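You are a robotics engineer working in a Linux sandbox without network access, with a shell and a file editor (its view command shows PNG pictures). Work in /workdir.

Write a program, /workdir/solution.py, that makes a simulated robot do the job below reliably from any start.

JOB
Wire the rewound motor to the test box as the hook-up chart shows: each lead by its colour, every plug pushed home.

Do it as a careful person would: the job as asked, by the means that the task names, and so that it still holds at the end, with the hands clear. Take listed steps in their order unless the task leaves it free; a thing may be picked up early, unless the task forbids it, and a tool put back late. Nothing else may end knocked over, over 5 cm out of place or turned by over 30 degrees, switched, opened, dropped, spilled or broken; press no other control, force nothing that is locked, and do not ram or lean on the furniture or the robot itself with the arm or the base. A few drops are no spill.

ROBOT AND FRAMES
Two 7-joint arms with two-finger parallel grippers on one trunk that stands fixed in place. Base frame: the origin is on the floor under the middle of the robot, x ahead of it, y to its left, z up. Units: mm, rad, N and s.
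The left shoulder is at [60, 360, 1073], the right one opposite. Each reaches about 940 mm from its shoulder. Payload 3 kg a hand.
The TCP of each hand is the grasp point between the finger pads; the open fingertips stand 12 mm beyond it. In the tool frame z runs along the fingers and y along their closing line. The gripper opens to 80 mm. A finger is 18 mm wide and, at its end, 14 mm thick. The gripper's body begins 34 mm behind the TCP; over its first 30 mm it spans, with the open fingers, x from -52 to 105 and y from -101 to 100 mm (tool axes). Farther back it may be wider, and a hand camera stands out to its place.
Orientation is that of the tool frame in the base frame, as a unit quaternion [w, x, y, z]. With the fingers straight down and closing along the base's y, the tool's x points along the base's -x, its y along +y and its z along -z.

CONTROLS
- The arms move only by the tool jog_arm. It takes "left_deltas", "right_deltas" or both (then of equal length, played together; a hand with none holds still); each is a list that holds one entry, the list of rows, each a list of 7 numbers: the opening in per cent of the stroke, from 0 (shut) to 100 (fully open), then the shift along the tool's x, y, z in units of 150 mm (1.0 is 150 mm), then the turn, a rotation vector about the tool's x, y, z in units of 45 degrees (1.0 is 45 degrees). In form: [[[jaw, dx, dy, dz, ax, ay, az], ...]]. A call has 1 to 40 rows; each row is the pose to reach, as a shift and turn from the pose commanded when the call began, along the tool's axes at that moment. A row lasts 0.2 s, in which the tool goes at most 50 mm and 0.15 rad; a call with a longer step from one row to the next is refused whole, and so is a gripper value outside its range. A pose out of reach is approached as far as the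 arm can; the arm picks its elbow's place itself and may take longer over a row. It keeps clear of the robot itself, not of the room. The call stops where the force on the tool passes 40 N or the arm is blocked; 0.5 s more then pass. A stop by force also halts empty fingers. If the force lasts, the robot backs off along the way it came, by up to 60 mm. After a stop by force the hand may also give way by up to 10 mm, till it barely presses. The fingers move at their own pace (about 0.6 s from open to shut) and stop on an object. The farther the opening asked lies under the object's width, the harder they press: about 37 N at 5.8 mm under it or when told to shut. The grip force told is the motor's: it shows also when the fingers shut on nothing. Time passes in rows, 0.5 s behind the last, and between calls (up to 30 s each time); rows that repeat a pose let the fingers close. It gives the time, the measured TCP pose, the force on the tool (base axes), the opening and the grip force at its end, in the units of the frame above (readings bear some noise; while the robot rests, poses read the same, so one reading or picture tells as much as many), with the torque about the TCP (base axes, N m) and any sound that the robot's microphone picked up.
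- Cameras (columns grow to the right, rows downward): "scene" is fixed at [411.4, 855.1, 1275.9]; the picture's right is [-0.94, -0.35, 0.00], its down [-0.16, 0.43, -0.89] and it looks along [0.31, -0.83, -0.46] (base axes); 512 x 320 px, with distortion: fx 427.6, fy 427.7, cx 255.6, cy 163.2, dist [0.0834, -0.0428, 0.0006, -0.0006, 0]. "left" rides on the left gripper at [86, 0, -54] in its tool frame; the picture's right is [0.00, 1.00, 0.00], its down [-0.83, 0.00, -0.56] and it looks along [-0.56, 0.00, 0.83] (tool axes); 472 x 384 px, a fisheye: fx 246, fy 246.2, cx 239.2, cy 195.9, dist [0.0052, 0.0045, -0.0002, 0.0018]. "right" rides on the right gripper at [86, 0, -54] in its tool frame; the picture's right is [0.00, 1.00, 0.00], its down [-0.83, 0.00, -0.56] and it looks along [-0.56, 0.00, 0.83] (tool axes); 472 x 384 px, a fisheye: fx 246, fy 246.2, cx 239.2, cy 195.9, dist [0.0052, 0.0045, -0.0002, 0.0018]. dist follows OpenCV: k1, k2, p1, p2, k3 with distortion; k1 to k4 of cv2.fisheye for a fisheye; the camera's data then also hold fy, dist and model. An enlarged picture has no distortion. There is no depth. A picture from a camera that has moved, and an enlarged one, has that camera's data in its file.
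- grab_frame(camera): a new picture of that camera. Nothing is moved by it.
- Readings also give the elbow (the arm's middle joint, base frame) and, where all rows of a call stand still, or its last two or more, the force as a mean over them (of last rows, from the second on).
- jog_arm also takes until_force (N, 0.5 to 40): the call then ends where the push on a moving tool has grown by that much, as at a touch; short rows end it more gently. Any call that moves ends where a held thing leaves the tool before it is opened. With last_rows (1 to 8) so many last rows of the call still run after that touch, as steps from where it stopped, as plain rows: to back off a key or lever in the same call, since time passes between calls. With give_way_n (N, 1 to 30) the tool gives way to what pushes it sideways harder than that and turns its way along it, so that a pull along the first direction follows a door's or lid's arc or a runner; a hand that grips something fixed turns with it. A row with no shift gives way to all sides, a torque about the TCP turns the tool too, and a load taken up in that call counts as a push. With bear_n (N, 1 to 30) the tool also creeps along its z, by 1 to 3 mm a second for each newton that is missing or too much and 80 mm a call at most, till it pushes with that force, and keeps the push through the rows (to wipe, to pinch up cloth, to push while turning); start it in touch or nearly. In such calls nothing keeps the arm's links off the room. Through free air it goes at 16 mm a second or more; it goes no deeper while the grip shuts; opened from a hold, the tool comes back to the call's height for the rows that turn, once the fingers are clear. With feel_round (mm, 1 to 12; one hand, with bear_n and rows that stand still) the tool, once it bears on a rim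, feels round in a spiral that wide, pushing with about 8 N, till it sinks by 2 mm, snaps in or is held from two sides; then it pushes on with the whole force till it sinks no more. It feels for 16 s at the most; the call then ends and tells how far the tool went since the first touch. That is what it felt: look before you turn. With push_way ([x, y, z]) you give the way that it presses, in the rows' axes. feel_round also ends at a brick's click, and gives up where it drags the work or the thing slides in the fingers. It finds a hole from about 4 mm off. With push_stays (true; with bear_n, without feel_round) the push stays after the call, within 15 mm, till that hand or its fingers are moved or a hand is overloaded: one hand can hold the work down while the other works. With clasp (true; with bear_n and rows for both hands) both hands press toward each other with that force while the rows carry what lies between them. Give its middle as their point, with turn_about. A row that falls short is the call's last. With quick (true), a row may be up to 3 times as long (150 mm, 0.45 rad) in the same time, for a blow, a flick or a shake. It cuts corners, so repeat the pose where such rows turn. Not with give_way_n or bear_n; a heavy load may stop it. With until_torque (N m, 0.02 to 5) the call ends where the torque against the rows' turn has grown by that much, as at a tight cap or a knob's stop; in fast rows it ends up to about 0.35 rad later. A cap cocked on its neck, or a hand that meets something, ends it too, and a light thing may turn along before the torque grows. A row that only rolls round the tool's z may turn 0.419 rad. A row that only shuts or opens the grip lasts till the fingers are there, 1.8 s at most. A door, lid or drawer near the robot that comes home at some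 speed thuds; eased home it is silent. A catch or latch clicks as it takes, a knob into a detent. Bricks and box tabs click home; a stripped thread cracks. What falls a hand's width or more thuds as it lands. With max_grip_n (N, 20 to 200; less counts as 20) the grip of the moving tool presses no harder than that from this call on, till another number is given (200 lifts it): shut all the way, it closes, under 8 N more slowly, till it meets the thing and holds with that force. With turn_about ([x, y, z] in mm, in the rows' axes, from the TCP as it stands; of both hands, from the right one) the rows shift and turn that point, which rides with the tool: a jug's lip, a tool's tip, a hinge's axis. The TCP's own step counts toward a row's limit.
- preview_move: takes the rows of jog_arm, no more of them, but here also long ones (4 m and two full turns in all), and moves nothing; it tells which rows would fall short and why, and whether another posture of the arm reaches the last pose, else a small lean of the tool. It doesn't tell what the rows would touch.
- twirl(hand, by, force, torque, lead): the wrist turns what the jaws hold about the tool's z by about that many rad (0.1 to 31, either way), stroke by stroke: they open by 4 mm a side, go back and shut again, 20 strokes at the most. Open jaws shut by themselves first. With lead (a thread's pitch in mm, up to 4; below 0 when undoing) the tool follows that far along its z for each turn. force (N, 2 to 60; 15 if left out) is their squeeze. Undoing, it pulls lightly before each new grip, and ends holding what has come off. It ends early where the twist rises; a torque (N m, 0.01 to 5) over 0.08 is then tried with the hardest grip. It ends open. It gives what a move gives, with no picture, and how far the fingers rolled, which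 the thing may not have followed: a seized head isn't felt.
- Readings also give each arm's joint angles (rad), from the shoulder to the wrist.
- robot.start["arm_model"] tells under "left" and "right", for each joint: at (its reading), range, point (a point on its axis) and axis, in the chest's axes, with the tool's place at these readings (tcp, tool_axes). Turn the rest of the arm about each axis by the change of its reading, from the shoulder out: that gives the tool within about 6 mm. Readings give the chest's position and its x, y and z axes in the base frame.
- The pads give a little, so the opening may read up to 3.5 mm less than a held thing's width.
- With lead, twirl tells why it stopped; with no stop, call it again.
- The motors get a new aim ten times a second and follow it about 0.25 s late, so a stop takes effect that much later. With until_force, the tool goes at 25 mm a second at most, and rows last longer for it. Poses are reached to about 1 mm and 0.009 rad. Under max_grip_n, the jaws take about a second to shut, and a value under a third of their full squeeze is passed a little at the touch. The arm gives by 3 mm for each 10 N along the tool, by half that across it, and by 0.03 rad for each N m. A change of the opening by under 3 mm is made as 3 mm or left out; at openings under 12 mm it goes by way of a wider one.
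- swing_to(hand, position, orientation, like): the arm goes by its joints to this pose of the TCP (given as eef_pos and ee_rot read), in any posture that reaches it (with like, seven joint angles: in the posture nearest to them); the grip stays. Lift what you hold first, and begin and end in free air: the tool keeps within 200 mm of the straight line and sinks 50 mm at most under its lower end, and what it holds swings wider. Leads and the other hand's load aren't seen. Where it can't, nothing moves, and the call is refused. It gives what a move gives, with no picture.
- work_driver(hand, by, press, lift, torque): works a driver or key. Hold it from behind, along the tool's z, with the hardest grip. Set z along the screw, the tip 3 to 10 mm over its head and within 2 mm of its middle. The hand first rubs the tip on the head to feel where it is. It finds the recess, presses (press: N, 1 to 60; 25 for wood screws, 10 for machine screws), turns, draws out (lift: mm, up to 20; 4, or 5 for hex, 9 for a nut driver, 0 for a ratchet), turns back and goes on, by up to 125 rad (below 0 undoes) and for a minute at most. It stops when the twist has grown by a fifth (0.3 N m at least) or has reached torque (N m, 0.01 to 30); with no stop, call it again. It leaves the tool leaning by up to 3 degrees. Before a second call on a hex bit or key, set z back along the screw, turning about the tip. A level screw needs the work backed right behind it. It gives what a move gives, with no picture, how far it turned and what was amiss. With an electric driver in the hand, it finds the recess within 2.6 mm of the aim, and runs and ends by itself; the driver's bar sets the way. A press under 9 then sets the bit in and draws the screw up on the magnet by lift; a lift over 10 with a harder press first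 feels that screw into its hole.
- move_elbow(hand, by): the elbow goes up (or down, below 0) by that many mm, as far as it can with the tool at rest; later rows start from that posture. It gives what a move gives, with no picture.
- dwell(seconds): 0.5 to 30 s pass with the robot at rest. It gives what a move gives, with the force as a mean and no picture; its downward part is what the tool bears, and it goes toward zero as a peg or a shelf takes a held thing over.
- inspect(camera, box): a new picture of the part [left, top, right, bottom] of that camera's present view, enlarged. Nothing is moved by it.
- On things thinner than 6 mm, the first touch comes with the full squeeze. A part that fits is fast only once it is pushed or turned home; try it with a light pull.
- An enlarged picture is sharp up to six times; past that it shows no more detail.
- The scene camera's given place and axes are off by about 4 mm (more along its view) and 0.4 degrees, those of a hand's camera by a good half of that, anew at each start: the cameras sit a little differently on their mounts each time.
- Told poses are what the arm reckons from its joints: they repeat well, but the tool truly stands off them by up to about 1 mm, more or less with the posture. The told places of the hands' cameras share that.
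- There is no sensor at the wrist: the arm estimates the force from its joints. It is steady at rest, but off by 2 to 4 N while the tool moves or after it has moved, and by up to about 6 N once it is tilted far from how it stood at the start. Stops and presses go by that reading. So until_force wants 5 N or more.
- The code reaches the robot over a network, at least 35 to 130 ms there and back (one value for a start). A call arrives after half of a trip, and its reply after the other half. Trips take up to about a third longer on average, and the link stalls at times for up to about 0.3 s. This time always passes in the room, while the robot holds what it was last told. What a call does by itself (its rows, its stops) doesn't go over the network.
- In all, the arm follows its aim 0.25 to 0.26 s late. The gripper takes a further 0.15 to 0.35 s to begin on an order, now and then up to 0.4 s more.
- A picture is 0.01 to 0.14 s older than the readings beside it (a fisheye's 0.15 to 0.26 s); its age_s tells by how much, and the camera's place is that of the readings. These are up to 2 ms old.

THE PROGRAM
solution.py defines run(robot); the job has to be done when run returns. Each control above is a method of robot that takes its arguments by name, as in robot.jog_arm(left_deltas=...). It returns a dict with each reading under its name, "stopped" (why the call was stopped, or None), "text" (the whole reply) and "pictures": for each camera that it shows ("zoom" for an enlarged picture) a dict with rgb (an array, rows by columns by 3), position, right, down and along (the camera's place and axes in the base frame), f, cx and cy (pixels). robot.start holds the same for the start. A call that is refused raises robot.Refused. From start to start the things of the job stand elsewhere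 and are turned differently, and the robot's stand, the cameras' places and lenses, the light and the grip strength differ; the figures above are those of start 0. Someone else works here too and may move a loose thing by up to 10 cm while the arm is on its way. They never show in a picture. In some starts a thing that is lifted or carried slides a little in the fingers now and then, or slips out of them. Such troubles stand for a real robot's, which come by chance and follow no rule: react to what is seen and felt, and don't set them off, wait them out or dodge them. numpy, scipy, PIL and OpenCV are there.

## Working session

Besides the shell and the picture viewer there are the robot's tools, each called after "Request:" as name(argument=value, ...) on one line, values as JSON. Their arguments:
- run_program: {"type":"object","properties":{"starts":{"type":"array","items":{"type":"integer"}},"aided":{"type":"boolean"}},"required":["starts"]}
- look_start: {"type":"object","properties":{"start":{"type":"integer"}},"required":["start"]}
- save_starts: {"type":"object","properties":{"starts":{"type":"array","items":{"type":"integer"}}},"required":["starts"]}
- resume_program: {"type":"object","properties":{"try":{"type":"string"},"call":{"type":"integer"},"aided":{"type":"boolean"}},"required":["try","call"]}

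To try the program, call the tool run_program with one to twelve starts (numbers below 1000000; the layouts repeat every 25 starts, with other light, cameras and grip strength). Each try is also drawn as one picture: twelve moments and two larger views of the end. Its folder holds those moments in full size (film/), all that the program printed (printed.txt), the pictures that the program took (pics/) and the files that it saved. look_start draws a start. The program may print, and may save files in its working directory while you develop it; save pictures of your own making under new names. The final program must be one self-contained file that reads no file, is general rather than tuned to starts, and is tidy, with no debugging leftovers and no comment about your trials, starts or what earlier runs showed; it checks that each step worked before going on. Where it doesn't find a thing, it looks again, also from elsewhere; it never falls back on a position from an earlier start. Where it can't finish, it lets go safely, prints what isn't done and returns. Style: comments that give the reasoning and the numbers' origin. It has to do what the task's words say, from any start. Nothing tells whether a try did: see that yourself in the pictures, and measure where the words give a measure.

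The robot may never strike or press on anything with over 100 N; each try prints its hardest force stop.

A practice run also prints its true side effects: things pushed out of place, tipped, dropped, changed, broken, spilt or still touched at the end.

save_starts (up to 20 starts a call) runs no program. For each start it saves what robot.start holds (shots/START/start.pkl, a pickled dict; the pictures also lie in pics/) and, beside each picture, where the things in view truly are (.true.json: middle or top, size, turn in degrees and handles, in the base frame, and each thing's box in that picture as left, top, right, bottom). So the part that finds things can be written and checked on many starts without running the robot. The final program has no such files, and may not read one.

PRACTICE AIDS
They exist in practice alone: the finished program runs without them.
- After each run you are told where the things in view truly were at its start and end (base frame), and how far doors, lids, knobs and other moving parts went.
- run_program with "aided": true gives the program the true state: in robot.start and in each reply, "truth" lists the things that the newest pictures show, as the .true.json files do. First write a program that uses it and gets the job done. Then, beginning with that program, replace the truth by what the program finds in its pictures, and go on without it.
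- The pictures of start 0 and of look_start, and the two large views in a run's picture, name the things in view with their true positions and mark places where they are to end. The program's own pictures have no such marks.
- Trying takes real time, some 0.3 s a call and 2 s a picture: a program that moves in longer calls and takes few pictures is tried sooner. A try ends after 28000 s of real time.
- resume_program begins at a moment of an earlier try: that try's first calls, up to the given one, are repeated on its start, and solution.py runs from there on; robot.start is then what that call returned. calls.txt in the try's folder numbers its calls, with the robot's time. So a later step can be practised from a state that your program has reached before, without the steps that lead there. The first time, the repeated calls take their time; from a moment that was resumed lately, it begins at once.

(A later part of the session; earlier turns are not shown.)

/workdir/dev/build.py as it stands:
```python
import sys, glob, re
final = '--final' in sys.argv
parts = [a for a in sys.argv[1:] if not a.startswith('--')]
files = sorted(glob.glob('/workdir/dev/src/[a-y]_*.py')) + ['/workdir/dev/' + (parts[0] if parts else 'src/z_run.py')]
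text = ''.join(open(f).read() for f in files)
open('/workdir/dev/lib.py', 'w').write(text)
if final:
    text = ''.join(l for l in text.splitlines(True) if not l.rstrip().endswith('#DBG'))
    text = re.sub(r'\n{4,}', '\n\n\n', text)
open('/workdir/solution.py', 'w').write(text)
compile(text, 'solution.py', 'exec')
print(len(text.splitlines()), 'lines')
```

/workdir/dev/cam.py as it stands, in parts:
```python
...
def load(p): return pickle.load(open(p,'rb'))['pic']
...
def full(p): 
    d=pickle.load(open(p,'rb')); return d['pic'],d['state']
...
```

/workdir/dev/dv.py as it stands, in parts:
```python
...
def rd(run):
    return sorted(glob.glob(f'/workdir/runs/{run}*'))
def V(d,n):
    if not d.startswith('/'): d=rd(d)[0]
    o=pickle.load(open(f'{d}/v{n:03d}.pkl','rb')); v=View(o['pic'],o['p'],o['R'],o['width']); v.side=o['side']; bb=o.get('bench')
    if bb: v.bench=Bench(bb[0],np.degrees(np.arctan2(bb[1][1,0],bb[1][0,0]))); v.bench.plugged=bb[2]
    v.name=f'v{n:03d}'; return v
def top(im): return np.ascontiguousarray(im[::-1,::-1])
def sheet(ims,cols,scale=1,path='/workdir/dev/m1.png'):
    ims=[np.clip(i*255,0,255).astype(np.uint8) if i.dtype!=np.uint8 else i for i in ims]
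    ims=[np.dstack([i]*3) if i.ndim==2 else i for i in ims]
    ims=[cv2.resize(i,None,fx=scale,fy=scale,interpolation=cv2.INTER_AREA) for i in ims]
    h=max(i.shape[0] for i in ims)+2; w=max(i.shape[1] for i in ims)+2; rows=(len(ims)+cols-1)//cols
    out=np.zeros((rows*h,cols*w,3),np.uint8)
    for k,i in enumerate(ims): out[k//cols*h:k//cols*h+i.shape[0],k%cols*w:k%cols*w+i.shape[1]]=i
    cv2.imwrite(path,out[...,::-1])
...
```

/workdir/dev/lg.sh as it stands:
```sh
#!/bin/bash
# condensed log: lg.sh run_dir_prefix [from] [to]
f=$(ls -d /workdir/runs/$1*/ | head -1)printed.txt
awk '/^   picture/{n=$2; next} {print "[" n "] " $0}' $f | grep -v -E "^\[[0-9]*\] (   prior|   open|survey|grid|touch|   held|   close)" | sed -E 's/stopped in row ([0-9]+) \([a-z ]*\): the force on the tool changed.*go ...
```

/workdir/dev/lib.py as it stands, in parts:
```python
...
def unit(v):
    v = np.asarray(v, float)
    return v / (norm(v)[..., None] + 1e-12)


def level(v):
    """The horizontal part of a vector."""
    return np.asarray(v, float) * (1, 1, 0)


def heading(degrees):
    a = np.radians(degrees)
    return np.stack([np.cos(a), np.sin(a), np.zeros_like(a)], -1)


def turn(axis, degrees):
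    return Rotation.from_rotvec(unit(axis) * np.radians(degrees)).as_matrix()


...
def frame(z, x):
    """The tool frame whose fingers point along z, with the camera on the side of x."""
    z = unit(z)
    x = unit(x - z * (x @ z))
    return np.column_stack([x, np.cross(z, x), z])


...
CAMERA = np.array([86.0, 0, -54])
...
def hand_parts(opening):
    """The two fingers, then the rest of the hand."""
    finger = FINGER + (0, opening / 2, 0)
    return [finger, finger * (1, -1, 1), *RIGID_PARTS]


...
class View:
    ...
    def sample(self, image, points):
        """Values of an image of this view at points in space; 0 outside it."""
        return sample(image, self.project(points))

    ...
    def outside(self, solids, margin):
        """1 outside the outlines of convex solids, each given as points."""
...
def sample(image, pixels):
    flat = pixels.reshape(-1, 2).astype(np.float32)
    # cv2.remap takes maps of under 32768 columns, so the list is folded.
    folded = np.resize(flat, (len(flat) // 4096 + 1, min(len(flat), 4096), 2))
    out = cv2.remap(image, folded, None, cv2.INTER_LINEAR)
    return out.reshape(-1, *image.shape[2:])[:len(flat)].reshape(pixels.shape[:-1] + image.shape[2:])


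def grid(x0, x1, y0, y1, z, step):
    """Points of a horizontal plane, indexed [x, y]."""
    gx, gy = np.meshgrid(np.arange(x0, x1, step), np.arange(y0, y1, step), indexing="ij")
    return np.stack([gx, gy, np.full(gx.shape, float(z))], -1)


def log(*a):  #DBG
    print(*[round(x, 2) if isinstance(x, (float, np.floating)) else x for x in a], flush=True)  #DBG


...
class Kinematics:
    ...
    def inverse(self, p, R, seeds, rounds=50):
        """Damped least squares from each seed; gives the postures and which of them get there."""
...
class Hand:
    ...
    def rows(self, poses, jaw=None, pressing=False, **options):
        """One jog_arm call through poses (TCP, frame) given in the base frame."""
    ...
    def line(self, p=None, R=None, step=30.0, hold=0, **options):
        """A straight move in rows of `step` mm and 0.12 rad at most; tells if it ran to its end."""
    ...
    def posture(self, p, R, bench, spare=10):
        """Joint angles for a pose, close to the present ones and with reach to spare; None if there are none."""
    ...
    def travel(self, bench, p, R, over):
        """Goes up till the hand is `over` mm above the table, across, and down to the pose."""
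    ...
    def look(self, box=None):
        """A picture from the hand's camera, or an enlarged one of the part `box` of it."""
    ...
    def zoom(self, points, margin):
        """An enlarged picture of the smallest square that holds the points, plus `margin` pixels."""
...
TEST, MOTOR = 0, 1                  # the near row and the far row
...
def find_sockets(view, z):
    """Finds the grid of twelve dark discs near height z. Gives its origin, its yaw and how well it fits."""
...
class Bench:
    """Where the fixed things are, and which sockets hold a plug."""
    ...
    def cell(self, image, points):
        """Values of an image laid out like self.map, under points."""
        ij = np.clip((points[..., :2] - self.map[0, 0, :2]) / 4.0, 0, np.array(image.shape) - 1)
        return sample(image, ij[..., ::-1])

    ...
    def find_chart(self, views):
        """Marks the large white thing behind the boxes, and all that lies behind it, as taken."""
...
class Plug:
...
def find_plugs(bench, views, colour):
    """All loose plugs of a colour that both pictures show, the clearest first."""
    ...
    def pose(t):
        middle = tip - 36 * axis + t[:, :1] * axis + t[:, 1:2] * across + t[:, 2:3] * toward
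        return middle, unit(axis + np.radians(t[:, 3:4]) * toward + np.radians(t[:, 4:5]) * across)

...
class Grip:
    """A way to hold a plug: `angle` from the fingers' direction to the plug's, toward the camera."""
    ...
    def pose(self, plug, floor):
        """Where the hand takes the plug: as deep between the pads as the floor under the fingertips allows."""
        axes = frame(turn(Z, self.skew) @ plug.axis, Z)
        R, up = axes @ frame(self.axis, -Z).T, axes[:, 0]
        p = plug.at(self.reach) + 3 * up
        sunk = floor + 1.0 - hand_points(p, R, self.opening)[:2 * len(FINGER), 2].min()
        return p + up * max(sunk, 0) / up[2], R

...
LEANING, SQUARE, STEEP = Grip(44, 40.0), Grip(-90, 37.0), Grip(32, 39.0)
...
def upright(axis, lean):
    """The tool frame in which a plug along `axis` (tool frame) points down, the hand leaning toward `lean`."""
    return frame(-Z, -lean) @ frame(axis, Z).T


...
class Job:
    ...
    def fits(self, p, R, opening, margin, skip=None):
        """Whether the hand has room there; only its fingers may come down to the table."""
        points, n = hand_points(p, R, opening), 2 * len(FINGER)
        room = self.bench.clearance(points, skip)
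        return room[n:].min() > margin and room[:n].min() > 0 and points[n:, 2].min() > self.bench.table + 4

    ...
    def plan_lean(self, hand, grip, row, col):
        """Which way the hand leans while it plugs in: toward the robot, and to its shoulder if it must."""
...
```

```bash
cd /workdir/dev && cat > e3.py <<'EOF'


def run(robot):
    job = Job(robot)
    b = job.bench = job.left.bench = job.right.bench = Bench(np.array([644.82,-53.32,759.8]), 0.0)
    hand = job.right; hand.jaw = 0
    tip = np.array([22.13,-2.47,35.3]); lean = heading(199.); side = np.cross(Z, lean)
    hole = hand.p + hand.R @ tip - np.array([0.79,0.59,-4.86])
    def show(s):
        d = hand.p + hand.R @ tip - hole
        log(s, np.array([d @ lean, d @ side, d[2]]), 'F', np.array([hand.force @ lean, hand.force @ side, hand.force[2]]), 'snap' in hand.text, hand.width)
    show('start'); log(hand.q)
    hand.line(hand.aim - 2 * Z, pressing=True, hold=1); show('2')
    hand.zoom([hole - 5 * Z, hole + 60 * Z], 10)
    stem = hand.p + hand.R @ (tip * (1, 0, 1))
    pivot = stem + 34 * Z
    T = turn(side, -12)
    log((T @ hand.aim_R)[:, 2], hand.aim_R[:, 2])
    p0, R0 = hand.aim, hand.aim_R
    hand.rows([(pivot + turn(side, -a) @ (p0 - pivot), turn(side, -a) @ R0) for a in (3, 6, 9, 12, 12)], pressing=True)
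    tip = (stem - hand.p) @ hand.R + tip * Y
    show('pivot'); log(hand.q)
    hand.zoom([hole - 5 * Z, hole + 60 * Z], 10)
    way = unit(0.2 * unit(level(hand.kin.shoulder - hand.p)) - Z)
    for k in range(12):
        hand.line(hand.aim + 2 * way, pressing=True, hold=1); show(k)
        if 'snap' in hand.text or hand.stopped: break
    hand.zoom([hole - 5 * Z, hole + 60 * Z], 10)
EOF
python build.py e3.py
```

```text
1072 lines
```

Request:
resume_program(try="runs/018_start0", call=51)

```text
start 0: the program ran to its end; ended at 78 s after 13 calls; force stops 0; side effects: test white lead a is still touched; picture: runs/024_start0/film.png
truly, at the start (base frame, mm): red test lead middle [614.0, 246.0, 722.0]; red plug middle [560.0, 155.0, 726.0], turned -13.0 degrees; red plug middle [602.0, 141.0, 726.0], turned 148.0 degrees; blue test lead middle [604.0, -404.0, 723.0]; blue plug middle [575.0, -303.0, 726.0], turned 173.0 degrees; blue plug middle [619.0, -300.0, 726.0], turned 116.0 degrees; yellow test lead middle [691.0, 324.0, 722.0]; yellow plug middle [655.0, 225.0, 726.0], turned -5.0 degrees; yellow plug middle [698.0, 219.0, 726.0], turned 164.0 degrees; black test lead middle [679.0, -416.0, 723.0]; black plug middle [665.0, -311.0, 726.0], turned 165.0 degrees; black plug middle [709.0, -315.0, 726.0], turned 5.0 degrees; green test lead middle [799.0, 270.0, 722.0]; green plug middle [795.0, 165.0, 726.0], turned 15.0 degrees; green plug middle [838.0, 172.0, 726.0], turned -176.0 degrees; white test lead middle [757.0, -358.0, 723.0]
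truly, at the end (base frame, mm): red test lead middle [614.0, 246.0, 722.0]; red plug middle [560.0, 155.0, 726.0], turned -13.0 degrees; red plug middle [602.0, 141.0, 726.0], turned 148.0 degrees; blue test lead middle [604.0, -404.0, 723.0]; blue plug middle [575.0, -303.0, 726.0], turned 173.0 degrees; blue plug middle [619.0, -300.0, 726.0], turned 116.0 degrees; yellow test lead middle [691.0, 324.0, 722.0]; yellow plug middle [655.0, 225.0, 726.0], turned -5.0 degrees; yellow plug middle [698.0, 219.0, 726.0], turned 164.0 degrees; black test lead middle [679.0, -416.0, 723.0]; black plug middle [665.0, -311.0, 726.0], turned 165.0 degrees; black plug middle [709.0, -315.0, 726.0], turned 5.0 degrees; green test lead middle [799.0, 270.0, 722.0]; green plug middle [795.0, 165.0, 726.0], turned 15.0 degrees; green plug middle [838.0, 172.0, 726.0], turned -176.0 degrees; white test lead middle [807.0, -197.0, 785.0]
start [-0.94 -0.3  -4.86] F [-1.72  2.07  3.7 ] False 10.9
[ 0.51  0.95 -0.09  1.39  2.44 -0.06 -2.31]
2 [-1.2  -0.11 -6.98] F [-0.75  0.89  2.1 ] False 10.9
   picture 1 right t 68.3
[ 0.5   0.17 -0.85] [ 0.66  0.23 -0.72]
pivot [-1.19 -0.11 -6.99] F [-4.08  0.45 -1.1 ] False 10.9
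[ 0.18  1.2   0.45  0.93  2.42 -0.57 -2.72]
   picture 2 right t 69.9
0 [-1.24 -0.01 -7.06] F [-4.83  0.71  2.1 ] False 10.9
1 [-1.15 -0.05 -7.46] F [-4.64  0.96  4.  ] False 10.9
2 [-1.15 -0.05 -8.26] F [-3.76  0.76  6.7 ] False 10.9
3 [-1.03  0.22 -8.75] F [-0.89 -0.43 10.7 ] False 10.9
4 [-1.    0.18 -9.22] F [-4.08  0.45 11.8 ] False 10.9
5 [-1.07  0.19 -9.5 ] F [-3.61 -0.03 13.8 ] False 10.9
6 [-0.89  0.14 -9.8 ] F [-0.29 -0.22 17.2 ] False 10.9
7 [ -0.22   0.21 -13.9 ] F [-2.25 -0.39 14.8 ] True 11.1
   picture 3 right t 77.8
```

```bash
cd /workdir/dev && python -c "
from dv import *
ims=[V('024',n).rgb for n in range(1,4)]
sheet(ims,3,0.7)
"
```

```text
(no output)
```

View /workdir/dev/m1.png

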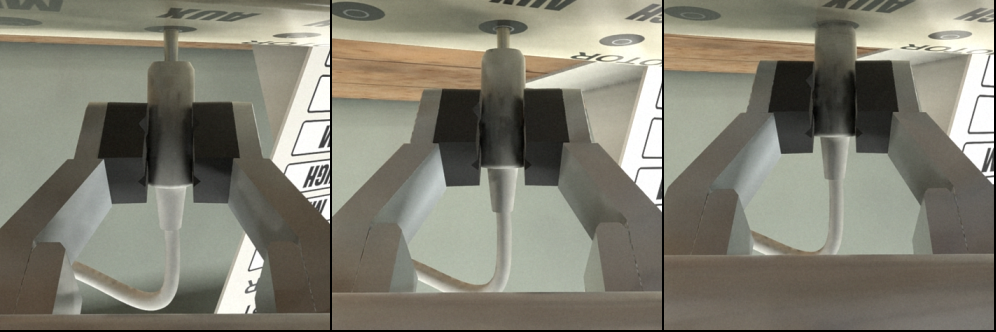

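```bash
cd /workdir && sed -n 20,52p runs/018_start0/calls.txt | cut -c1-120; grep -E "prior|held" runs/018_start0/printed.txt | head
```

```text
20 29.2 s swing_to
21 31.0 s jog_arm
22 31.0 s inspect
23 32.6 s jog_arm
24 32.7 s inspect
25 36.4 s swing_to
26 38.4 s jog_arm
27 38.4 s inspect
28 40.0 s jog_arm
29 40.0 s inspect
30 42.4 s swing_to
31 43.9 s swing_to
32 46.0 s jog_arm
33 46.0 s inspect
34 47.2 s jog_arm
35 47.3 s inspect
36 48.2 s jog_arm
37 49.6 s jog_arm
38 51.2 s jog_arm
39 52.7 s jog_arm
40 54.6 s swing_to
41 56.5 s swing_to
42 58.4 s swing_to
43 58.5 s inspect
44 60.4 s jog_arm
45 62.8 s jog_arm
46 62.9 s inspect
47 64.0 s jog_arm
48 64.1 s inspect
49 64.3 s inspect
50 67.3 s jog_arm
51 67.3 s inspect
52 69.1 s jog_arm
   prior [20.67 -0.   36.46] [0.69 0.   0.72]
   held [-0.03 -2.05  1.99 -0.07  0.21  0.  ] fit 6.55 base 1.96 tip [22.07 -1.91 35.08]
   held [ 0.2  -0.55 -0.1  -0.03 -0.02 -0.  ] fit 5.48 base 2.38 tip [22.13 -2.47 35.3 ]
   prior [20.48 -0.   35.79] [ 0.7  -0.    0.72]
```

```bash
cd /workdir/dev && cat > e6.py <<'EOF'


def aim_camera(hand, bench, eye, target):
    d = unit(target - eye)
    for up in (Z, -Z, X, -X, Y, -Y):
        up = unit(up - d * (up @ d))
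        R = frame(0.83 * d + 0.56 * up, -0.56 * d + 0.83 * up)
        p = eye - R @ CAMERA
        if hand.posture(p, R, bench) is not None:
            hand.travel(bench, p, R, 200); hand.line(jaw=80, hold=1)
            return
    log('no pose')


def run(robot):
    job = Job(robot)
    b = job.bench = job.left.bench = job.right.bench = Bench(np.array([644.82,-53.32,759.8]), 0.0)
    hand = job.right; hand.jaw = 0
    tip, axis = np.array([20.67, 0, 36.46]), unit([0.69, 0, 0.72])
    aim_camera(job.left, b, np.array([400, -150, 950.]), np.array([760, -280, 840.]))
    see = lambda: job.left.look((120, 20, 360, 260))
    see()
    hand.line(hand.aim + 120 * Z, hold=3); see()
    hand.line(hand.aim + 250 * Z, hold=3); see(); hand.line(hold=5); see()
    R = upright(axis, heading(180.))
    socket = b.socket(MOTOR, 4)
    way = heading(-100.)
    hand.travel(b, socket + 300 * way + 280 * Z - R @ tip, R, 150); hand.line(hold=3); see()
    for r, h in ((300, 170), (240, 100), (160, 50), (80, 30), (0, 14)):
        hand.line(socket + r * way + h * Z - R @ tip, R, hold=1); see()
    hand.line(hand.aim - 13 * Z); see()
EOF
python build.py e6.py
```

```text
1075 lines
```

Request:
resume_program(try="runs/018_start0", call=39)

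```text
start 0: the program ran to its end; ended at 84 s after 29 calls; force stops 0; side effects: test white lead a is still touched; picture: runs/025_start0/film.png
truly, at the start (base frame, mm): red test lead middle [614.0, 246.0, 722.0]; red plug middle [560.0, 155.0, 726.0], turned -13.0 degrees; red plug middle [602.0, 141.0, 726.0], turned 148.0 degrees; blue test lead middle [604.0, -404.0, 723.0]; blue plug middle [575.0, -303.0, 726.0], turned 173.0 degrees; blue plug middle [619.0, -300.0, 726.0], turned 116.0 degrees; yellow test lead middle [691.0, 324.0, 722.0]; yellow plug middle [655.0, 225.0, 726.0], turned -5.0 degrees; yellow plug middle [698.0, 219.0, 726.0], turned 164.0 degrees; black test lead middle [679.0, -416.0, 723.0]; black plug middle [665.0, -311.0, 726.0], turned 165.0 degrees; black plug middle [709.0, -315.0, 726.0], turned 5.0 degrees; green test lead middle [799.0, 270.0, 722.0]; green plug middle [795.0, 165.0, 726.0], turned 15.0 degrees; green plug middle [838.0, 172.0, 726.0], turned -176.0 degrees; white test lead middle [757.0, -358.0, 723.0]
truly, at the end (base frame, mm): red test lead middle [614.0, 246.0, 722.0]; red plug middle [560.0, 155.0, 726.0], turned -13.0 degrees; red plug middle [602.0, 141.0, 726.0], turned 148.0 degrees; blue test lead middle [604.0, -404.0, 723.0]; blue plug middle [575.0, -303.0, 726.0], turned 173.0 degrees; blue plug middle [619.0, -300.0, 726.0], turned 116.0 degrees; yellow test lead middle [691.0, 324.0, 722.0]; yellow plug middle [655.0, 225.0, 726.0], turned -5.0 degrees; yellow plug middle [698.0, 219.0, 726.0], turned 164.0 degrees; black test lead middle [679.0, -416.0, 723.0]; black plug middle [665.0, -311.0, 726.0], turned 165.0 degrees; black plug middle [709.0, -315.0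, 726.0], turned 23.0 degrees; green test lead middle [799.0, 270.0, 722.0]; green plug middle [795.0, 165.0, 726.0], turned 15.0 degrees; green plug middle [838.0, 172.0, 726.0], turned -176.0 degrees; white test lead middle [787.0, -215.0, 775.0]
   picture 1 left t 60.9
   picture 2 left t 60.9
   picture 3 left t 60.9
   picture 4 left t 60.9
   picture 5 left t 60.9
   picture 6 left t 60.9
   picture 7 left t 60.9
   picture 8 left t 60.9
   picture 9 left t 60.9
   picture 10 left t 60.9
   picture 11 left t 60.9
```

```bash
cd /workdir/dev && python -c "
from dv import *
ims=[V('025',n).rgb for n in range(1,12)]
sheet(ims,4,0.7)
"
```

```text
(no output)
```

View /workdir/dev/m1.png

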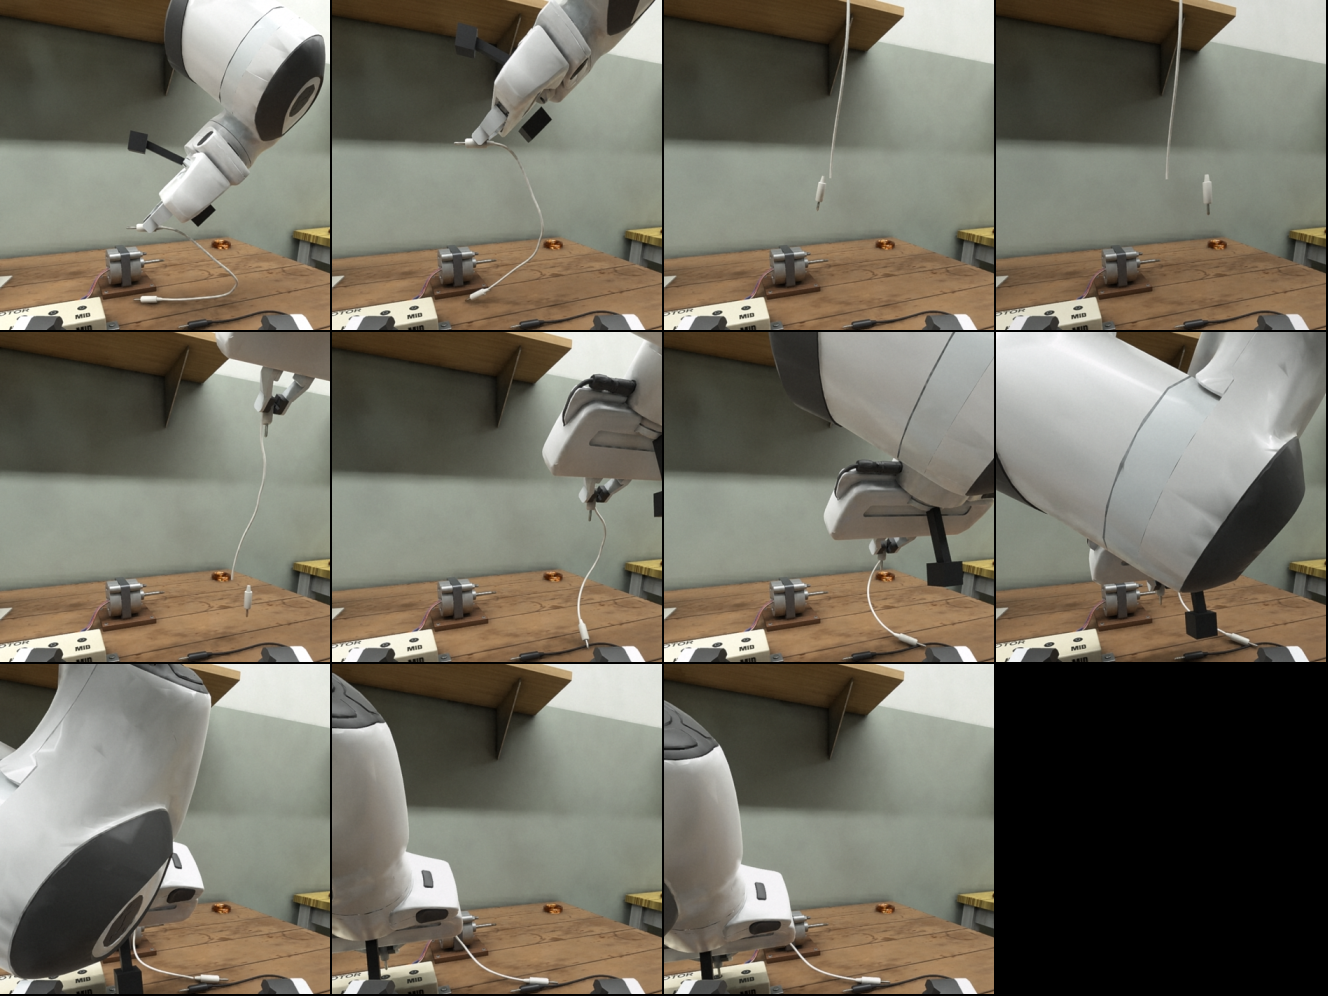

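```bash
cd /workdir/dev && cat t7.py; python - <<'EOF'
from dv import *
for l in range(12):
    seen={}
    for f in glob.glob(f'/workdir/shots/{l}/pics/*.true.json'):
        for t in json.load(open(f))['things']:
            seen[t['name'],tuple(t['centre'])]=t
    print(l, ' '.join(f"{k[0].split()[0][:3]}{'L' if 'lead' in k[0] else ''}({k[1][0]:.0f},{k[1][1]:.0f})" for k in sorted(seen) if 'plug' in k[0] or 'white' in k[0] or 'lead' not in k[0]))
EOF
grep -h -E "touch|survey" /workdir/runs/013_start*/printed.txt | grep -v stopped | cut -c1-160 | head -30
```

```text
from dv import *
import sys
class R: pass
r=R(); r.start=pickle.load(open('/workdir/shots/0/start.pkl','rb'))
for st in range(25,37):
    d=rd(f'013_start{st}')[0]
    v1=V(d,1); o,yaw,fit=find_sockets(v1,760)
    job=Job(r); b=job.bench=Bench(level(o)+760*Z,yaw)
    vs=[V(d,n) for n in (1,3,4,5,6)]
    for v in vs: v.bench=b
    b.find_chart([vs[0],vs[3]])
    b.note_leads(vs[1:3]); b.note_leads(vs[3:5])
    job.plug_in=lambda hand,plug,grip,row,lean: print('    IN',hand.side,plug,grip)
    job.move_plug=lambda hand,plug,grip,place: print('    MOVE',hand.side,plug,grip,place)
    print(st,o)
    for colour in ('yellow','green','white','black'):
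        views=vs[3:5] if colour in('yellow','green') else vs[1:3]
        t=time.time()
        plugs=[p for p in find_plugs(b,views,colour) if p.score>0.68]
        job.search=lambda c:(views,plugs)
        try:
            if plugs: job.advance(colour,MOTOR)
            else: print('    none',colour)
        except Trouble as e: print('   ',e,plugs)
0 bla(665,-311) bla(709,-315) blu(575,-303) blu(619,-300) gre(795,165) gre(838,172) red(560,155) red(602,141) whiL(757,-358) yel(655,225) yel(698,219)
1 bla(737,-361) bla(780,-366) blu(631,-381) blu(675,-376) gre(813,96) gre(854,81) red(612,34) red(653,51) whiL(814,-511) yel(713,76) yel(756,66)
2 bla(671,-251) bla(714,-259) blu(547,-168) blu(591,-162) gre(857,120) gre(900,113) red(562,285) red(599,247) whiL(774,-343) yel(651,260) yel(695,268)
3 bla(679,-204) bla(722,-197) blu(591,-212) blu(635,-211) gre(770,247) gre(809,238) red(575,248) red(616,231) whiL(831,-344) yel(682,239) yel(725,232)
4 bla(703,-238) bla(746,-232) blu(611,-185) blu(652,-201) gre(812,221) gre(855,226) red(608,272) red(646,247) whiL(812,-381) yel(719,244) yel(759,255)
5 bla(669,-331) bla(712,-322) blu(576,-358) blu(617,-373) gre(825,88) gre(864,107) red(563,93) red(606,83) whiL(799,-447) yel(678,134) yel(720,122)
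6 bla(679,-217) bla(725,-243) blu(584,-211) blu(623,-232) gre(796,198) gre(838,213) red(557,252) red(600,245) whiL(753,-288) yel(682,222) yel(725,237)
7 bla(650,-246) bla(694,-245) blu(545,-213) blu(589,-210) gre(848,149) gre(891,139) red(570,260) red(608,283) whiL(794,-359) yel(676,197) yel(715,177)
8 bla(728,-338) bla(769,-352) blu(634,-315) blu(677,-326) gre(854,137) gre(898,142) red(607,79) red(650,89) whiL(876,-460) yel(709,153) yel(746,130)
9 bla(735,-299) bla(778,-302) blu(617,-314) blu(659,-302) gre(828,107) gre(871,118) red(622,106) red(660,85) whiL(825,-411) yel(732,145) yel(775,141)
10 bla(651,-382) bla(694,-390) blu(562,-361) blu(605,-356) gre(750,137) gre(790,118) red(572,35) red(609,58) whiL(750,-496) yel(674,51) yel(712,29)
11 bla(719,-320) bla(763,-325) blu(616,-362) blu(658,-374) gre(741,174) gre(790,184) red(616,132) red(658,131) whiL(876,-411) yel(709,106) yel(753,105)
```

```bash
cd /workdir/dev && python - <<'EOF'
from dv import *
ims=[]
for st in (27,32,33,36):
    d=rd(f'013_start{st}')[0]
    v1=V(d,1); o,yaw,fit=find_sockets(v1,760)
    vs=[V(d,n) for n in (1,2,3,4,5,6)]
    g=grid(480,1080,-600,500,723,2.0)
    acc=np.zeros(g.shape[:2]+(3,),np.float32); best=np.full(g.shape[:2],-1.0)
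    for v in vs:
        im=v.sample(v.rgb,g); m=v.sample(v.outside([v.p+p@v.R.T for p in hand_parts(v.width)[:3]],25).astype(np.float32),g)
        w=m*(unit(g-v.eye)@-Z)*(1 if v.fisheye is not None else 1.1)
        acc[w>best]=im[w>best]; best=np.maximum(best,w)
    ims.append(top(acc.astype(np.uint8)))
sheet(ims,2,1)
EOF
```

```text
grid 0.96 0.95 1.01 0.16
grid 0.96 0.95 1.01 0.21
grid 0.96 0.94 1.0 0.4
grid 0.95 0.93 1.01 0.43
```

View /workdir/dev/m1.png

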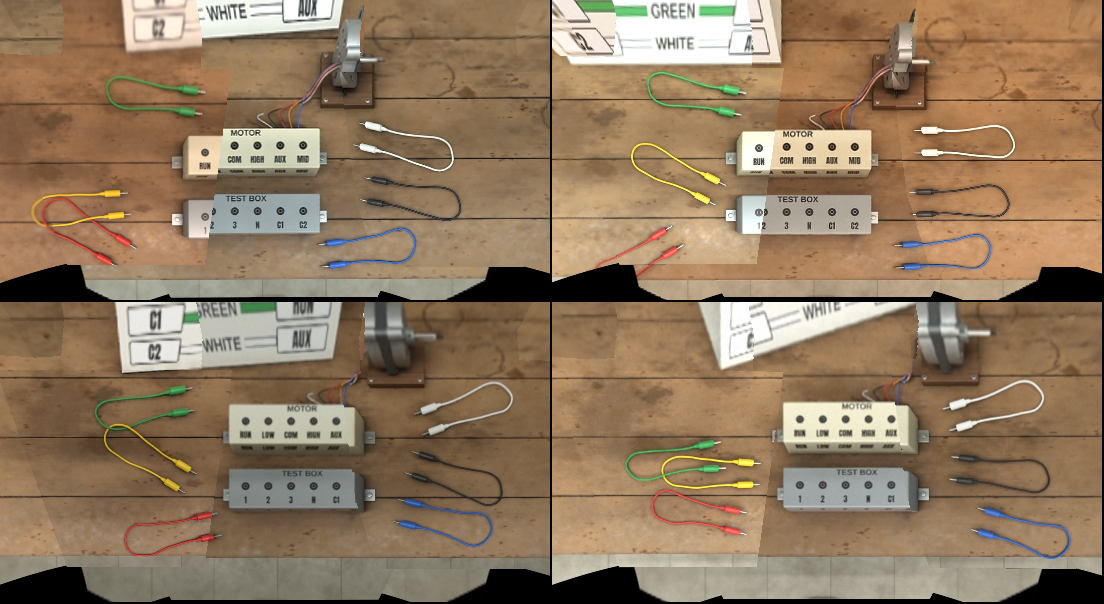

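```bash
cd /workdir/dev && cat > t8.py <<'EOF'
from dv import *
class R: pass
r=R(); r.start=pickle.load(open('/workdir/shots/0/start.pkl','rb'))
for st in (27,32,33):
    d=rd(f'013_start{st}')[0]
    v1=V(d,1); o,yaw,fit=find_sockets(v1,760)
    job=Job(r); b=job.bench=Bench(level(o)+760*Z,yaw)
    vs=[V(d,n) for n in (1,3,4,5,6)]
    for v in vs: v.bench=b
    b.find_chart([vs[0],vs[3]])
    plugs=[p for p in find_plugs(b,vs[3:5],'green') if p.score>0.68]
    print(st,o,plugs)
    plug=min(plugs,key=lambda p:p.middle[0])
    print('chart dist',b.cell(b.chart,plug.middle[None]))
    for angle,reach in ((44,40),(65,33),(90,33),(-90,33),(-65,33),(-45,33),(115,33),(-115,33),(135,33),(-135,33)):
        s=''
        for skew in range(-60,61,15):
            g=Grip(angle,reach,skew,9); p,Rr=g.pose(plug,b.table)
            f=all(job.fits(p+k*Z,Rr,g.opening,4) for k in (0,25,50))
            q=[job.left.posture(p,Rr,b,sp) is not None for sp in (0,10)]
            s+=f" {'F' if f else '-'}{'q' if q[0] else '-'}{'Q' if q[1] else '-'}"
        print(angle,s)
EOF
python t8.py
```

```text
grid 0.96 0.95 1.01 0.16
27 [648.83  -2.08 764.27] [<green [852.8 126.  726. ] yaw -99 dip -0 s 0.83>, <green [895.7 119.4 726. ] yaw -97 dip -0 s 0.79>]
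chart dist [126.12]
44  --- --- --- --- F-- F-- -qQ -qQ -qQ
65  F-- F-- F-- F-- F-- F-- -q- -q- -qQ
90  F-- F-- F-- F-- F-- F-- F-- F-- F--
-90  F-- F-- F-- F-- F-- F-- F-- F-- F--
-65  F-- F-- F-- F-- F-- F-- -q- -qQ -qQ
-45  --- --- --- --- --- --- -qQ -qQ -qQ
115  -qQ -q- --- --- --- --- --- --- F--
-115  -qQ -q- --- --- --- --- --- --- F--
135  --- --- --- --- --- --- --- --- ---
-135  --- --- --- --- --- --- --- --- ---
grid 0.96 0.95 1.01 0.21
32 [647.4   -1.24 762.77] [<green [852.7 150.5 726. ] yaw -94 dip -0 s 0.82>, <green [895.7 141.4 726. ] yaw -101 dip -0 s 0.80>]
chart dist [96.75]
44  --- --- --- --- --- FqQ FqQ -qQ -qQ
65  F-- --- --- --- --- Fq- FqQ -q- -qQ
90  F-- F-- F-- --- --- --- F-- F-- F--
-90  F-- F-- F-- --- --- --- F-- F-- F--
-65  --- --- --- --- --- Fq- FqQ -qQ -qQ
-45  --- --- --- --- --- -qQ -qQ -qQ -qQ
115  -qQ -qQ --- F-- --- --- --- --- ---
-115  -qQ -qQ F-- F-- --- --- --- --- ---
135  --- --- --- --- --- --- --- --- ---
-135  --- --- --- --- --- --- --- --- ---
grid 0.96 0.94 1.0 0.4
33 [ 696.24 -101.08  761.16] [<green [855.5 139.4 726. ] yaw -80 dip -0 s 0.83>, <green [899.1 145.  726. ] yaw -77 dip -0 s 0.80>, <green [881.  148.3 749.1] yaw -62 dip 21 s 0.74>]
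chart dist [82.75]
44  --- --- --- --- -q- -qQ FqQ FqQ FqQ
65  --- --- --- --- --- -qQ F-- FqQ FqQ
90  F-- --- --- --- --- --- --- F-- ---
-90  F-- --- --- --- --- --- --- F-- F--
-65  --- --- --- --- --- -qQ FqQ FqQ FqQ
-45  --- --- --- --- -q- -qQ -qQ -qQ -qQ
115  Fq- --- --- --- --- --- --- --- ---
-115  Fq- F-- --- --- --- --- --- --- ---
135  -qQ --- --- --- --- --- --- --- ---
-135  FqQ F-- F-- --- --- --- --- --- ---
```

```bash
cd /workdir/dev && cat > t9.py <<'EOF'
from dv import *
class R: pass
r=R(); r.start=pickle.load(open('/workdir/shots/0/start.pkl','rb'))
job=Job(r)
print(job.left.kin.limits.T)
for o in ((647,0),(647,-150),(697,-50),(697,-150)):
    b=job.bench=Bench(np.array([*o,760.]),0)
    for hand,cols in ((job.left,(0,1,3)),(job.right,(2,4,5))):
        for col in cols:
            lean=job.plan_lean(hand,LEANING,MOTOR,col)
            if lean is None: print(o,hand.side,col,'none'); continue
            s=f'{o} {hand.side} M{col}'
            for ang,h in ((44,80),(44,-5),(33,-16)):
                Rr=upright(turn(Y,ang)@Z,lean); p=b.socket(MOTOR,col)+(40+h)*Z+9*lean
                out=p-hand.kin.shoulder; inward=-hand.sign*np.arctan2(out[1],out[0])
                q,ok=hand.kin.inverse(p,Rr,[(inward,0.7,0,1.5,0,0.8,0)])
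                s+=f' {q[0].round(1)}'+('' if ok[0] else 'X')
            print(s)
EOF
python t9.py
```

```text
[[-2.86 -1.73 -2.86  0.1  -2.86 -0.58 -3.65]
 [ 2.86  1.73  2.86  3.04  2.86  3.12  2.08]]
(647, 0) left M0 [ 0.4  0.7 -0.   1.9 -0.  -0.2  0. ] [ 0.4  0.9 -0.   1.8  0.  -0.3  0. ] [ 0.4  0.9 -0.   1.8 -0.  -0.1  0. ]
(647, 0) left M1 [ 0.5  0.7 -0.1  1.8 -0.  -0.2  0.1] [ 0.5  0.9 -0.1  1.7  0.  -0.3  0.1] [ 0.5  0.9 -0.1  1.7 -0.  -0.   0.1]
(647, 0) left M3 [ 0.7  0.8 -0.3  1.7 -0.  -0.1  0.3] [ 0.7  1.  -0.3  1.6  0.  -0.2  0.3] [ 0.6  1.  -0.2  1.5 -0.   0.1  0.3]
(647, 0) right M2 [ 0.7  0.8 -0.3  1.7 -0.  -0.1  0.3] [ 0.7  1.  -0.3  1.6  0.  -0.2  0.3] [ 0.6  1.  -0.2  1.5 -0.   0.1  0.3]
(647, 0) right M4 [ 0.5  0.7 -0.1  1.8 -0.  -0.2  0.1] [ 0.5  0.9 -0.1  1.7  0.  -0.3  0.1] [ 0.5  0.9 -0.1  1.7 -0.  -0.   0.1]
(647, 0) right M5 [ 0.4  0.7 -0.   1.9 -0.  -0.2  0. ] [ 0.4  0.9 -0.   1.8  0.  -0.3  0. ] [ 0.4  0.9 -0.   1.8 -0.  -0.1  0. ]
(647, -150) left M0 [ 0.8  0.9 -0.3  1.6 -0.  -0.1  0.4] [ 0.8  1.1 -0.3  1.5  0.  -0.1  0.4] [ 0.7  1.1 -0.2  1.4 -0.   0.1  0.3]
(647, -150) left M1 [ 0.8  0.9 -0.3  1.5 -0.1  0.   0.5] [ 0.8  1.1 -0.4  1.4  0.  -0.1  0.5] [ 0.7  1.1 -0.2  1.3 -0.   0.2  0.4]
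(647, -150) left M3 [ 0.9  1.1 -0.4  1.2 -0.1  0.2  0.6] [ 0.9  1.3 -0.4  1.  -0.   0.2  0.6] [ 0.8  1.3 -0.2  0.8 -0.   0.4  0.5]
(647, -150) right M2 [ 0.3  0.7  0.   1.9  0.  -0.3 -0. ] [ 0.3  0.9  0.   1.8 -0.  -0.4 -0. ] [ 0.3  0.9  0.   1.8  0.  -0.1 -0. ]
(647, -150) right M4 [-0.   0.7  0.3  2.   0.  -0.3 -0.2] [-0.   0.9  0.2  1.9 -0.  -0.4 -0.2] [ 0.1  0.8  0.1  1.9  0.  -0.1 -0.2]
(647, -150) right M5 [-0.2  0.7  0.4  2.1  0.  -0.3 -0.4] [-0.2  0.9  0.3  2.  -0.  -0.4 -0.3] [-0.1  0.8  0.2  1.9  0.  -0.1 -0.3]
(697, -50) left M0 [ 0.5  0.9 -0.1  1.6 -0.  -0.1  0.1] [ 0.5  1.1 -0.1  1.5  0.  -0.2  0.1] [ 0.4  1.  -0.1  1.4 -0.   0.1  0.1]
(697, -50) left M1 [ 0.6  0.9 -0.2  1.5 -0.  -0.   0.2] [ 0.6  1.1 -0.2  1.4  0.  -0.1  0.2] [ 0.5  1.1 -0.1  1.3 -0.   0.2  0.2]
(697, -50) left M3 [ 0.7  1.  -0.3  1.3 -0.   0.1  0.4] [ 0.7  1.2 -0.3  1.2  0.   0.   0.4] [ 0.6  1.2 -0.2  1.  -0.   0.3  0.3]
(697, -50) right M2 [ 0.5  0.9 -0.1  1.6 -0.  -0.1  0.2] [ 0.5  1.1 -0.1  1.5  0.  -0.2  0.2] [ 0.5  1.1 -0.1  1.4 -0.   0.1  0.1]
(697, -50) right M4 [ 0.3  0.8  0.   1.7  0.  -0.1 -0. ] [ 0.3  1.   0.   1.6 -0.  -0.2 -0. ] [ 0.3  1.   0.   1.5  0.   0.  -0. ]
(697, -50) right M5 [ 0.2  0.8  0.1  1.8  0.  -0.2 -0.1] [ 0.2  1.   0.1  1.7 -0.  -0.3 -0.1] [ 0.2  1.   0.1  1.6  0.   0.  -0.1]
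(697, -150) left M0 [ 0.7  1.  -0.2  1.4 -0.   0.1  0.3] [ 0.7  1.2 -0.3  1.2  0.  -0.   0.3] [ 0.6  1.2 -0.1  1.1 -0.   0.3  0.3]
(697, -150) left M1 [ 0.7  1.1 -0.3  1.2 -0.1  0.1  0.4] [ 0.7  1.3 -0.3  1.1  0.   0.1  0.4] [ 0.6  1.3 -0.2  0.9 -0.   0.4  0.3]
(697, -150) left 3 none
(697, -150) right M2 [ 0.2  0.8  0.1  1.7  0.  -0.2 -0.1] [ 0.2  1.   0.1  1.6 -0.  -0.3 -0.1] [ 0.3  1.   0.   1.6  0.   0.  -0.1]
(697, -150) right M4 [-0.   0.8  0.3  1.8  0.  -0.2 -0.3] [-0.   1.   0.2  1.7 -0.  -0.3 -0.3] [ 0.1  0.9  0.1  1.7  0.  -0.  -0.2]
(697, -150) right M5 [-0.2  0.8  0.3  1.9  0.  -0.2 -0.4] [-0.1  1.   0.3  1.8 -0.  -0.3 -0.4] [-0.   0.9  0.2  1.7  0.  -0.  -0.3]
```

```bash
cd /workdir/dev && ./lg.sh 017_start0 | grep -E "search|pick|rest|move" | cut -c1-200 | head -40
```

```text
[8] search yellow [675.86 225.11 725.8 ] [<yellow [654.3 228.7 725.8] yaw -98 s 0.94>, <yellow [697.6 222.9 725.8] yaw -97 s 0.90>, <yellow [718.2 340.2 725.8] yaw 81 s 0
[8] pick left <yellow [654.3 228.7 725.8] yaw -98 s 0.94> <grip 44 skew 0 open 26>
[10] rest [702.18 144.24 725.8 ]
[16] search yellow [702.18 144.24 725.8 ] [<yellow [737.6 129.4 725.8] yaw 138 s 0.85>, <yellow [784. 93. 725.8] yaw -35 s 0.63>, <yellow [848.2 41.4 725.8] yaw -36 s 0.5
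[16] pick left <yellow [737.6 129.4 725.8] yaw 138 s 0.85> <grip -90 skew 0 open 26>
[24] search black [ 684.73 -318.56 725.8 ] [<black [ 663. -316.7 725.8] yaw 87 s 0.83>, <black [ 707.8 -318.5 725.8] yaw 84 s 0.72>]
[24] pick right <black [ 663. -316.7 725.8] yaw 87 s 0.83> <grip 44 skew 0 open 26>
[26] rest [ 683.37 -244.52 725.8 ]
[32] search black [ 683.37 -244.52 725.8 ] [<black [ 720. -253.8 725.8] yaw -130 s 0.75>]
[32] pick right <black [ 720. -253.8 725.8] yaw -130 s 0.75> <grip -90 skew 0 open 26>
[34] search black [ 719.99 -253.79 725.8 ] [<black [ 719.7 -254.2 725.8] yaw -130 s 0.83>, <black [ 484.8 -382.9 725.8] yaw -94 s 0.57>]
[34] pick right <black [ 719.7 -254.2 725.8] yaw -130 s 0.83> <grip -90 skew 0 open 26>
[36] search black [ 719.74 -254.24 725.8 ] [<black [ 720. -254.2 725.8] yaw -130 s 0.83>, <black [ 484.4 -383.5 725.8] yaw -94 s 0.57>]
[36] pick right <black [ 720. -254.2 725.8] yaw -130 s 0.83> <grip -90 skew 0 open 26>
[38] search black [ 720. -254.17 725.8 ] [<black [ 720. -254. 725.8] yaw -130 s 0.83>, <black [ 484.3 -383.4 725.8] yaw -94 s 0.57>]
[38] pick right <black [ 720. -254. 725.8] yaw -130 s 0.83> <grip -90 skew 0 open 26>
[40] search black [ 720.04 -254.04 725.8 ] [<black [ 720. -254.2 725.8] yaw -130 s 0.83>, <black [ 484.3 -383. 725.8] yaw -94 s 0.57>]
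[40] pick right <black [ 720. -254.2 725.8] yaw -130 s 0.83> <grip -90 skew 0 open 26>
[42] search red [582.31 150.46 725.8 ] [<red [560.5 158. 725.8] yaw -108 s 0.97>, <red [603.3 146. 725.8] yaw -113 s 0.96>]
[42] pick left <red [560.5 158. 725.8] yaw -108 s 0.97> <grip 44 skew 0 open 26>
[44] rest [683.27 218.34 725.8 ]
[50] search red [683.27 218.34 725.8 ] [<red [736.4 131.3 725.8] yaw 137 s 0.91>]
[50] pick left <red [736.4 131.3 725.8] yaw 137 s 0.91> <grip -90 skew 0 open 26>
[58] search white [ 786.92 -264.56 725.8 ] [<white [ 765.9 -258.4 725.8] yaw 72 s 0.94>, <white [ 807.8 -271.9 725.8] yaw 71 s 0.91>]
[58] pick right <white [ 765.9 -258.4 725.8] yaw 72 s 0.94> <grip 44 skew 0 open 26>
[60] rest [ 683.56 -324.52 725.8 ]
[66] search white [ 683.56 -324.52 725.8 ] [<white [ 827.3 -230.5 725.8] yaw -10 s 0.91>]
[68] search white [ 827.34 -230.47 725.8 ] [<white [ 826.9 -232.3 725.8] yaw -9 s 0.93>]
[70] search white [ 826.91 -232.27 725.8 ] [<white [ 827. -232.1 725.8] yaw -9 s 0.93>]
[72] search white [ 826.95 -232.13 725.8 ] [<white [ 826.8 -232.4 725.8] yaw -10 s 0.92>]
[74] search white [ 826.76 -232.38 725.8 ] [<white [ 827.1 -232.3 725.8] yaw -9 s 0.93>]
[76] search green [814.93 172.07 725.8 ] [<green [793.1 167.5 725.8] yaw -80 s 0.93>, <green [836.3 175.1 725.8] yaw -78 s 0.92>, <green [933.1 177.4 775. ] yaw 81 s 0.74
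[76] pick left <green [793.1 167.5 725.8] yaw -80 s 0.93> <grip 44 skew 0 open 26>
[78] rest [683.17 258.34 725.8 ]
[84] search green [683.17 258.34 725.8 ] [<green [704.1 280.7 725.8] yaw 176 s 0.93>, <green [781.8 241.8 725.8] yaw -73 s 0.90>]
[84] pick left <green [781.8 241.8 725.8] yaw -73 s 0.90> <grip 44 skew 0 open 26>
[86] rest [647.63 241.76 725.8 ]
[92] search green [647.63 241.76 725.8 ] [<green [723.6 225.4 725.8] yaw -176 s 0.93>]
[92] pick left <green [723.6 225.4 725.8] yaw -176 s 0.93> <grip -90 skew 0 open 26>
[100] search blue [ 594.47 -307.35 725.8 ] [<blue [ 573.2 -308.5 725.8] yaw 95 s 0.91>, <blue [ 617.2 -305.1 725.8] yaw 93 s 0.88>]
```

```bash
cd /workdir/dev && cat > t10.py <<'EOF'
from dv import *
class R: pass
r=R(); r.start=pickle.load(open('/workdir/shots/0/start.pkl','rb'))
job=Job(r)
for o in ((647,0),(647,-150),(697,0),(697,-150)):
    b=job.bench=Bench(np.array([*o,760.]),0)
    for hand,cols in ((job.left,(0,3)),(job.right,(2,5))):
        for col in cols:
            s=f'{o} {hand.side[0]} M{col}'
            for hd in range(70,150,10):
                w=heading(hand.sign*float(hd))
                plug=Plug('red',level(b.socket(MOTOR,col))+210*w+726*Z,w,1)
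                p,Rr=SQUARE.pose(plug,720)
                q=hand.posture(p,Rr,b); q2=hand.posture(p+190*Z,Rr,b)
                s+=f' | {hd}:'+('F' if job.fits(p,Rr,26,4) else '-')+('   X    ' if q is None else f'{q[2]:4.1f},{q[6]:4.1f}')+('X' if q2 is None else ' ')
            print(s)
EOF
python t10.py
```

```text
(647, 0) l M0 | 70:F-0.0, 1.3  | 80:F 0.0, 1.5  | 90:F-0.0, 1.6  | 100:F-0.1, 1.8  | 110:F-0.3, 1.8  | 120:F-0.4, 1.9X | 130:F 0.5,-3.4X | 140:F 0.3,-3.3 
(647, 0) l M3 | 70:F   X      | 80:F-0.0, 1.6  | 90:F-0.1, 1.8  | 100:F-0.4, 1.7  | 110:F-0.4, 1.9X | 120:- 0.5,-3.4X | 130:- 0.3,-3.3  | 140:- 0.2,-3.2 
(647, 0) r M2 | 70:-   X      | 80:--0.0, 1.6  | 90:--0.1, 1.8  | 100:F-0.4, 1.7  | 110:F-0.4, 1.9X | 120:- 0.5,-3.4X | 130:- 0.3,-3.3  | 140:- 0.2,-3.2 
(647, 0) r M5 | 70:--0.0, 1.3  | 80:- 0.0, 1.5  | 90:F-0.0, 1.6  | 100:F-0.1, 1.8  | 110:F-0.3, 1.8  | 120:F-0.4, 1.9X | 130:F 0.5,-3.4X | 140:F 0.3,-3.3 
(647, -150) l M0 | 70:F   X    X | 80:F-0.0, 1.7  | 90:F-0.1, 1.8  | 100:F-0.4, 1.8  | 110:F-0.4, 1.9X | 120:F 0.5,-3.4X | 130:F 0.3,-3.3  | 140:F 0.0,-3.3 
(647, -150) l M3 | 70:F   X    X | 80:F   X    X | 90:F-0.4, 1.8  | 100:F-0.4, 2.0X | 110:F 0.5,-3.6X | 120:- 0.4,-3.3  | 130:- 0.2,-3.3  | 140:- 0.0,-3.2 
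(647, -150) r M2 | 70:-   X      | 80:- 0.0, 1.5  | 90:--0.0, 1.6  | 100:F-0.0, 1.8  | 110:F-0.2, 1.8  | 120:--0.4, 1.8X | 130:- 0.5,-3.4X | 140:- 0.3,-3.3 
(647, -150) r M5 | 70:--0.0, 1.1  | 80:--0.0, 1.3  | 90:F 0.0, 1.5  | 100:F-0.0, 1.6  | 110:F-0.0, 1.8  | 120:F-0.2, 1.8  | 130:F-0.4, 1.8X | 140:F 0.5,-3.4X
(697, 0) l M0 | 70:F   X    X | 80:F   X      | 90:F-0.0, 1.6  | 100:F-0.1, 1.8  | 110:F-0.4, 1.7  | 120:F-0.4, 1.9X | 130:F 0.5,-3.4X | 140:F 0.3,-3.3 
(697, 0) l M3 | 70:F   X    X | 80:F   X    X | 90:F-0.2, 1.7  | 100:F-0.4, 1.8  | 110:F-0.4, 1.9  | 120:- 0.5,-3.5X | 130:- 0.4,-3.3  | 140:- 0.2,-3.3 
(697, 0) r M2 | 70:-   X    X | 80:-   X    X | 90:--0.0, 1.8  | 100:F-0.4, 1.8  | 110:F-0.4, 1.9  | 120:- 0.5,-3.5X | 130:- 0.4,-3.3  | 140:- 0.2,-3.3 
(697, 0) r M5 | 70:-   X    X | 80:-   X      | 90:F-0.0, 1.6  | 100:F-0.1, 1.8  | 110:F-0.4, 1.7  | 120:F-0.4, 1.9X | 130:F 0.5,-3.4X | 140:F 0.3,-3.3 
(697, -150) l M0 | 70:F   X    X | 80:F   X    X | 90:F-0.2, 1.8  | 100:F-0.4, 1.8  | 110:F-0.4, 2.0X | 120:F 0.5,-3.5X | 130:F 0.4,-3.4  | 140:F 0.2,-3.3 
(697, -150) l M3 | 70:F   X    X | 80:F   X    X | 90:F   X    X | 100:F   X    X | 110:F   X    X | 120:- 0.8,-3.3  | 130:- 0.3,-3.3  | 140:- 0.0,-3.2 
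(697, -150) r M2 | 70:-   X    X | 80:-   X      | 90:--0.0, 1.6  | 100:F-0.0, 1.8  | 110:F-0.3, 1.8  | 120:--0.4, 1.9X | 130:- 0.5,-3.5X | 140:- 0.3,-3.3 
(697, -150) r M5 | 70:-   X    X | 80:-   X      | 90:F 0.0, 1.5  | 100:F-0.0, 1.6  | 110:F-0.1, 1.7  | 120:F-0.3, 1.8  | 130:F-0.4, 1.9X | 140:F 0.5,-3.4X
```

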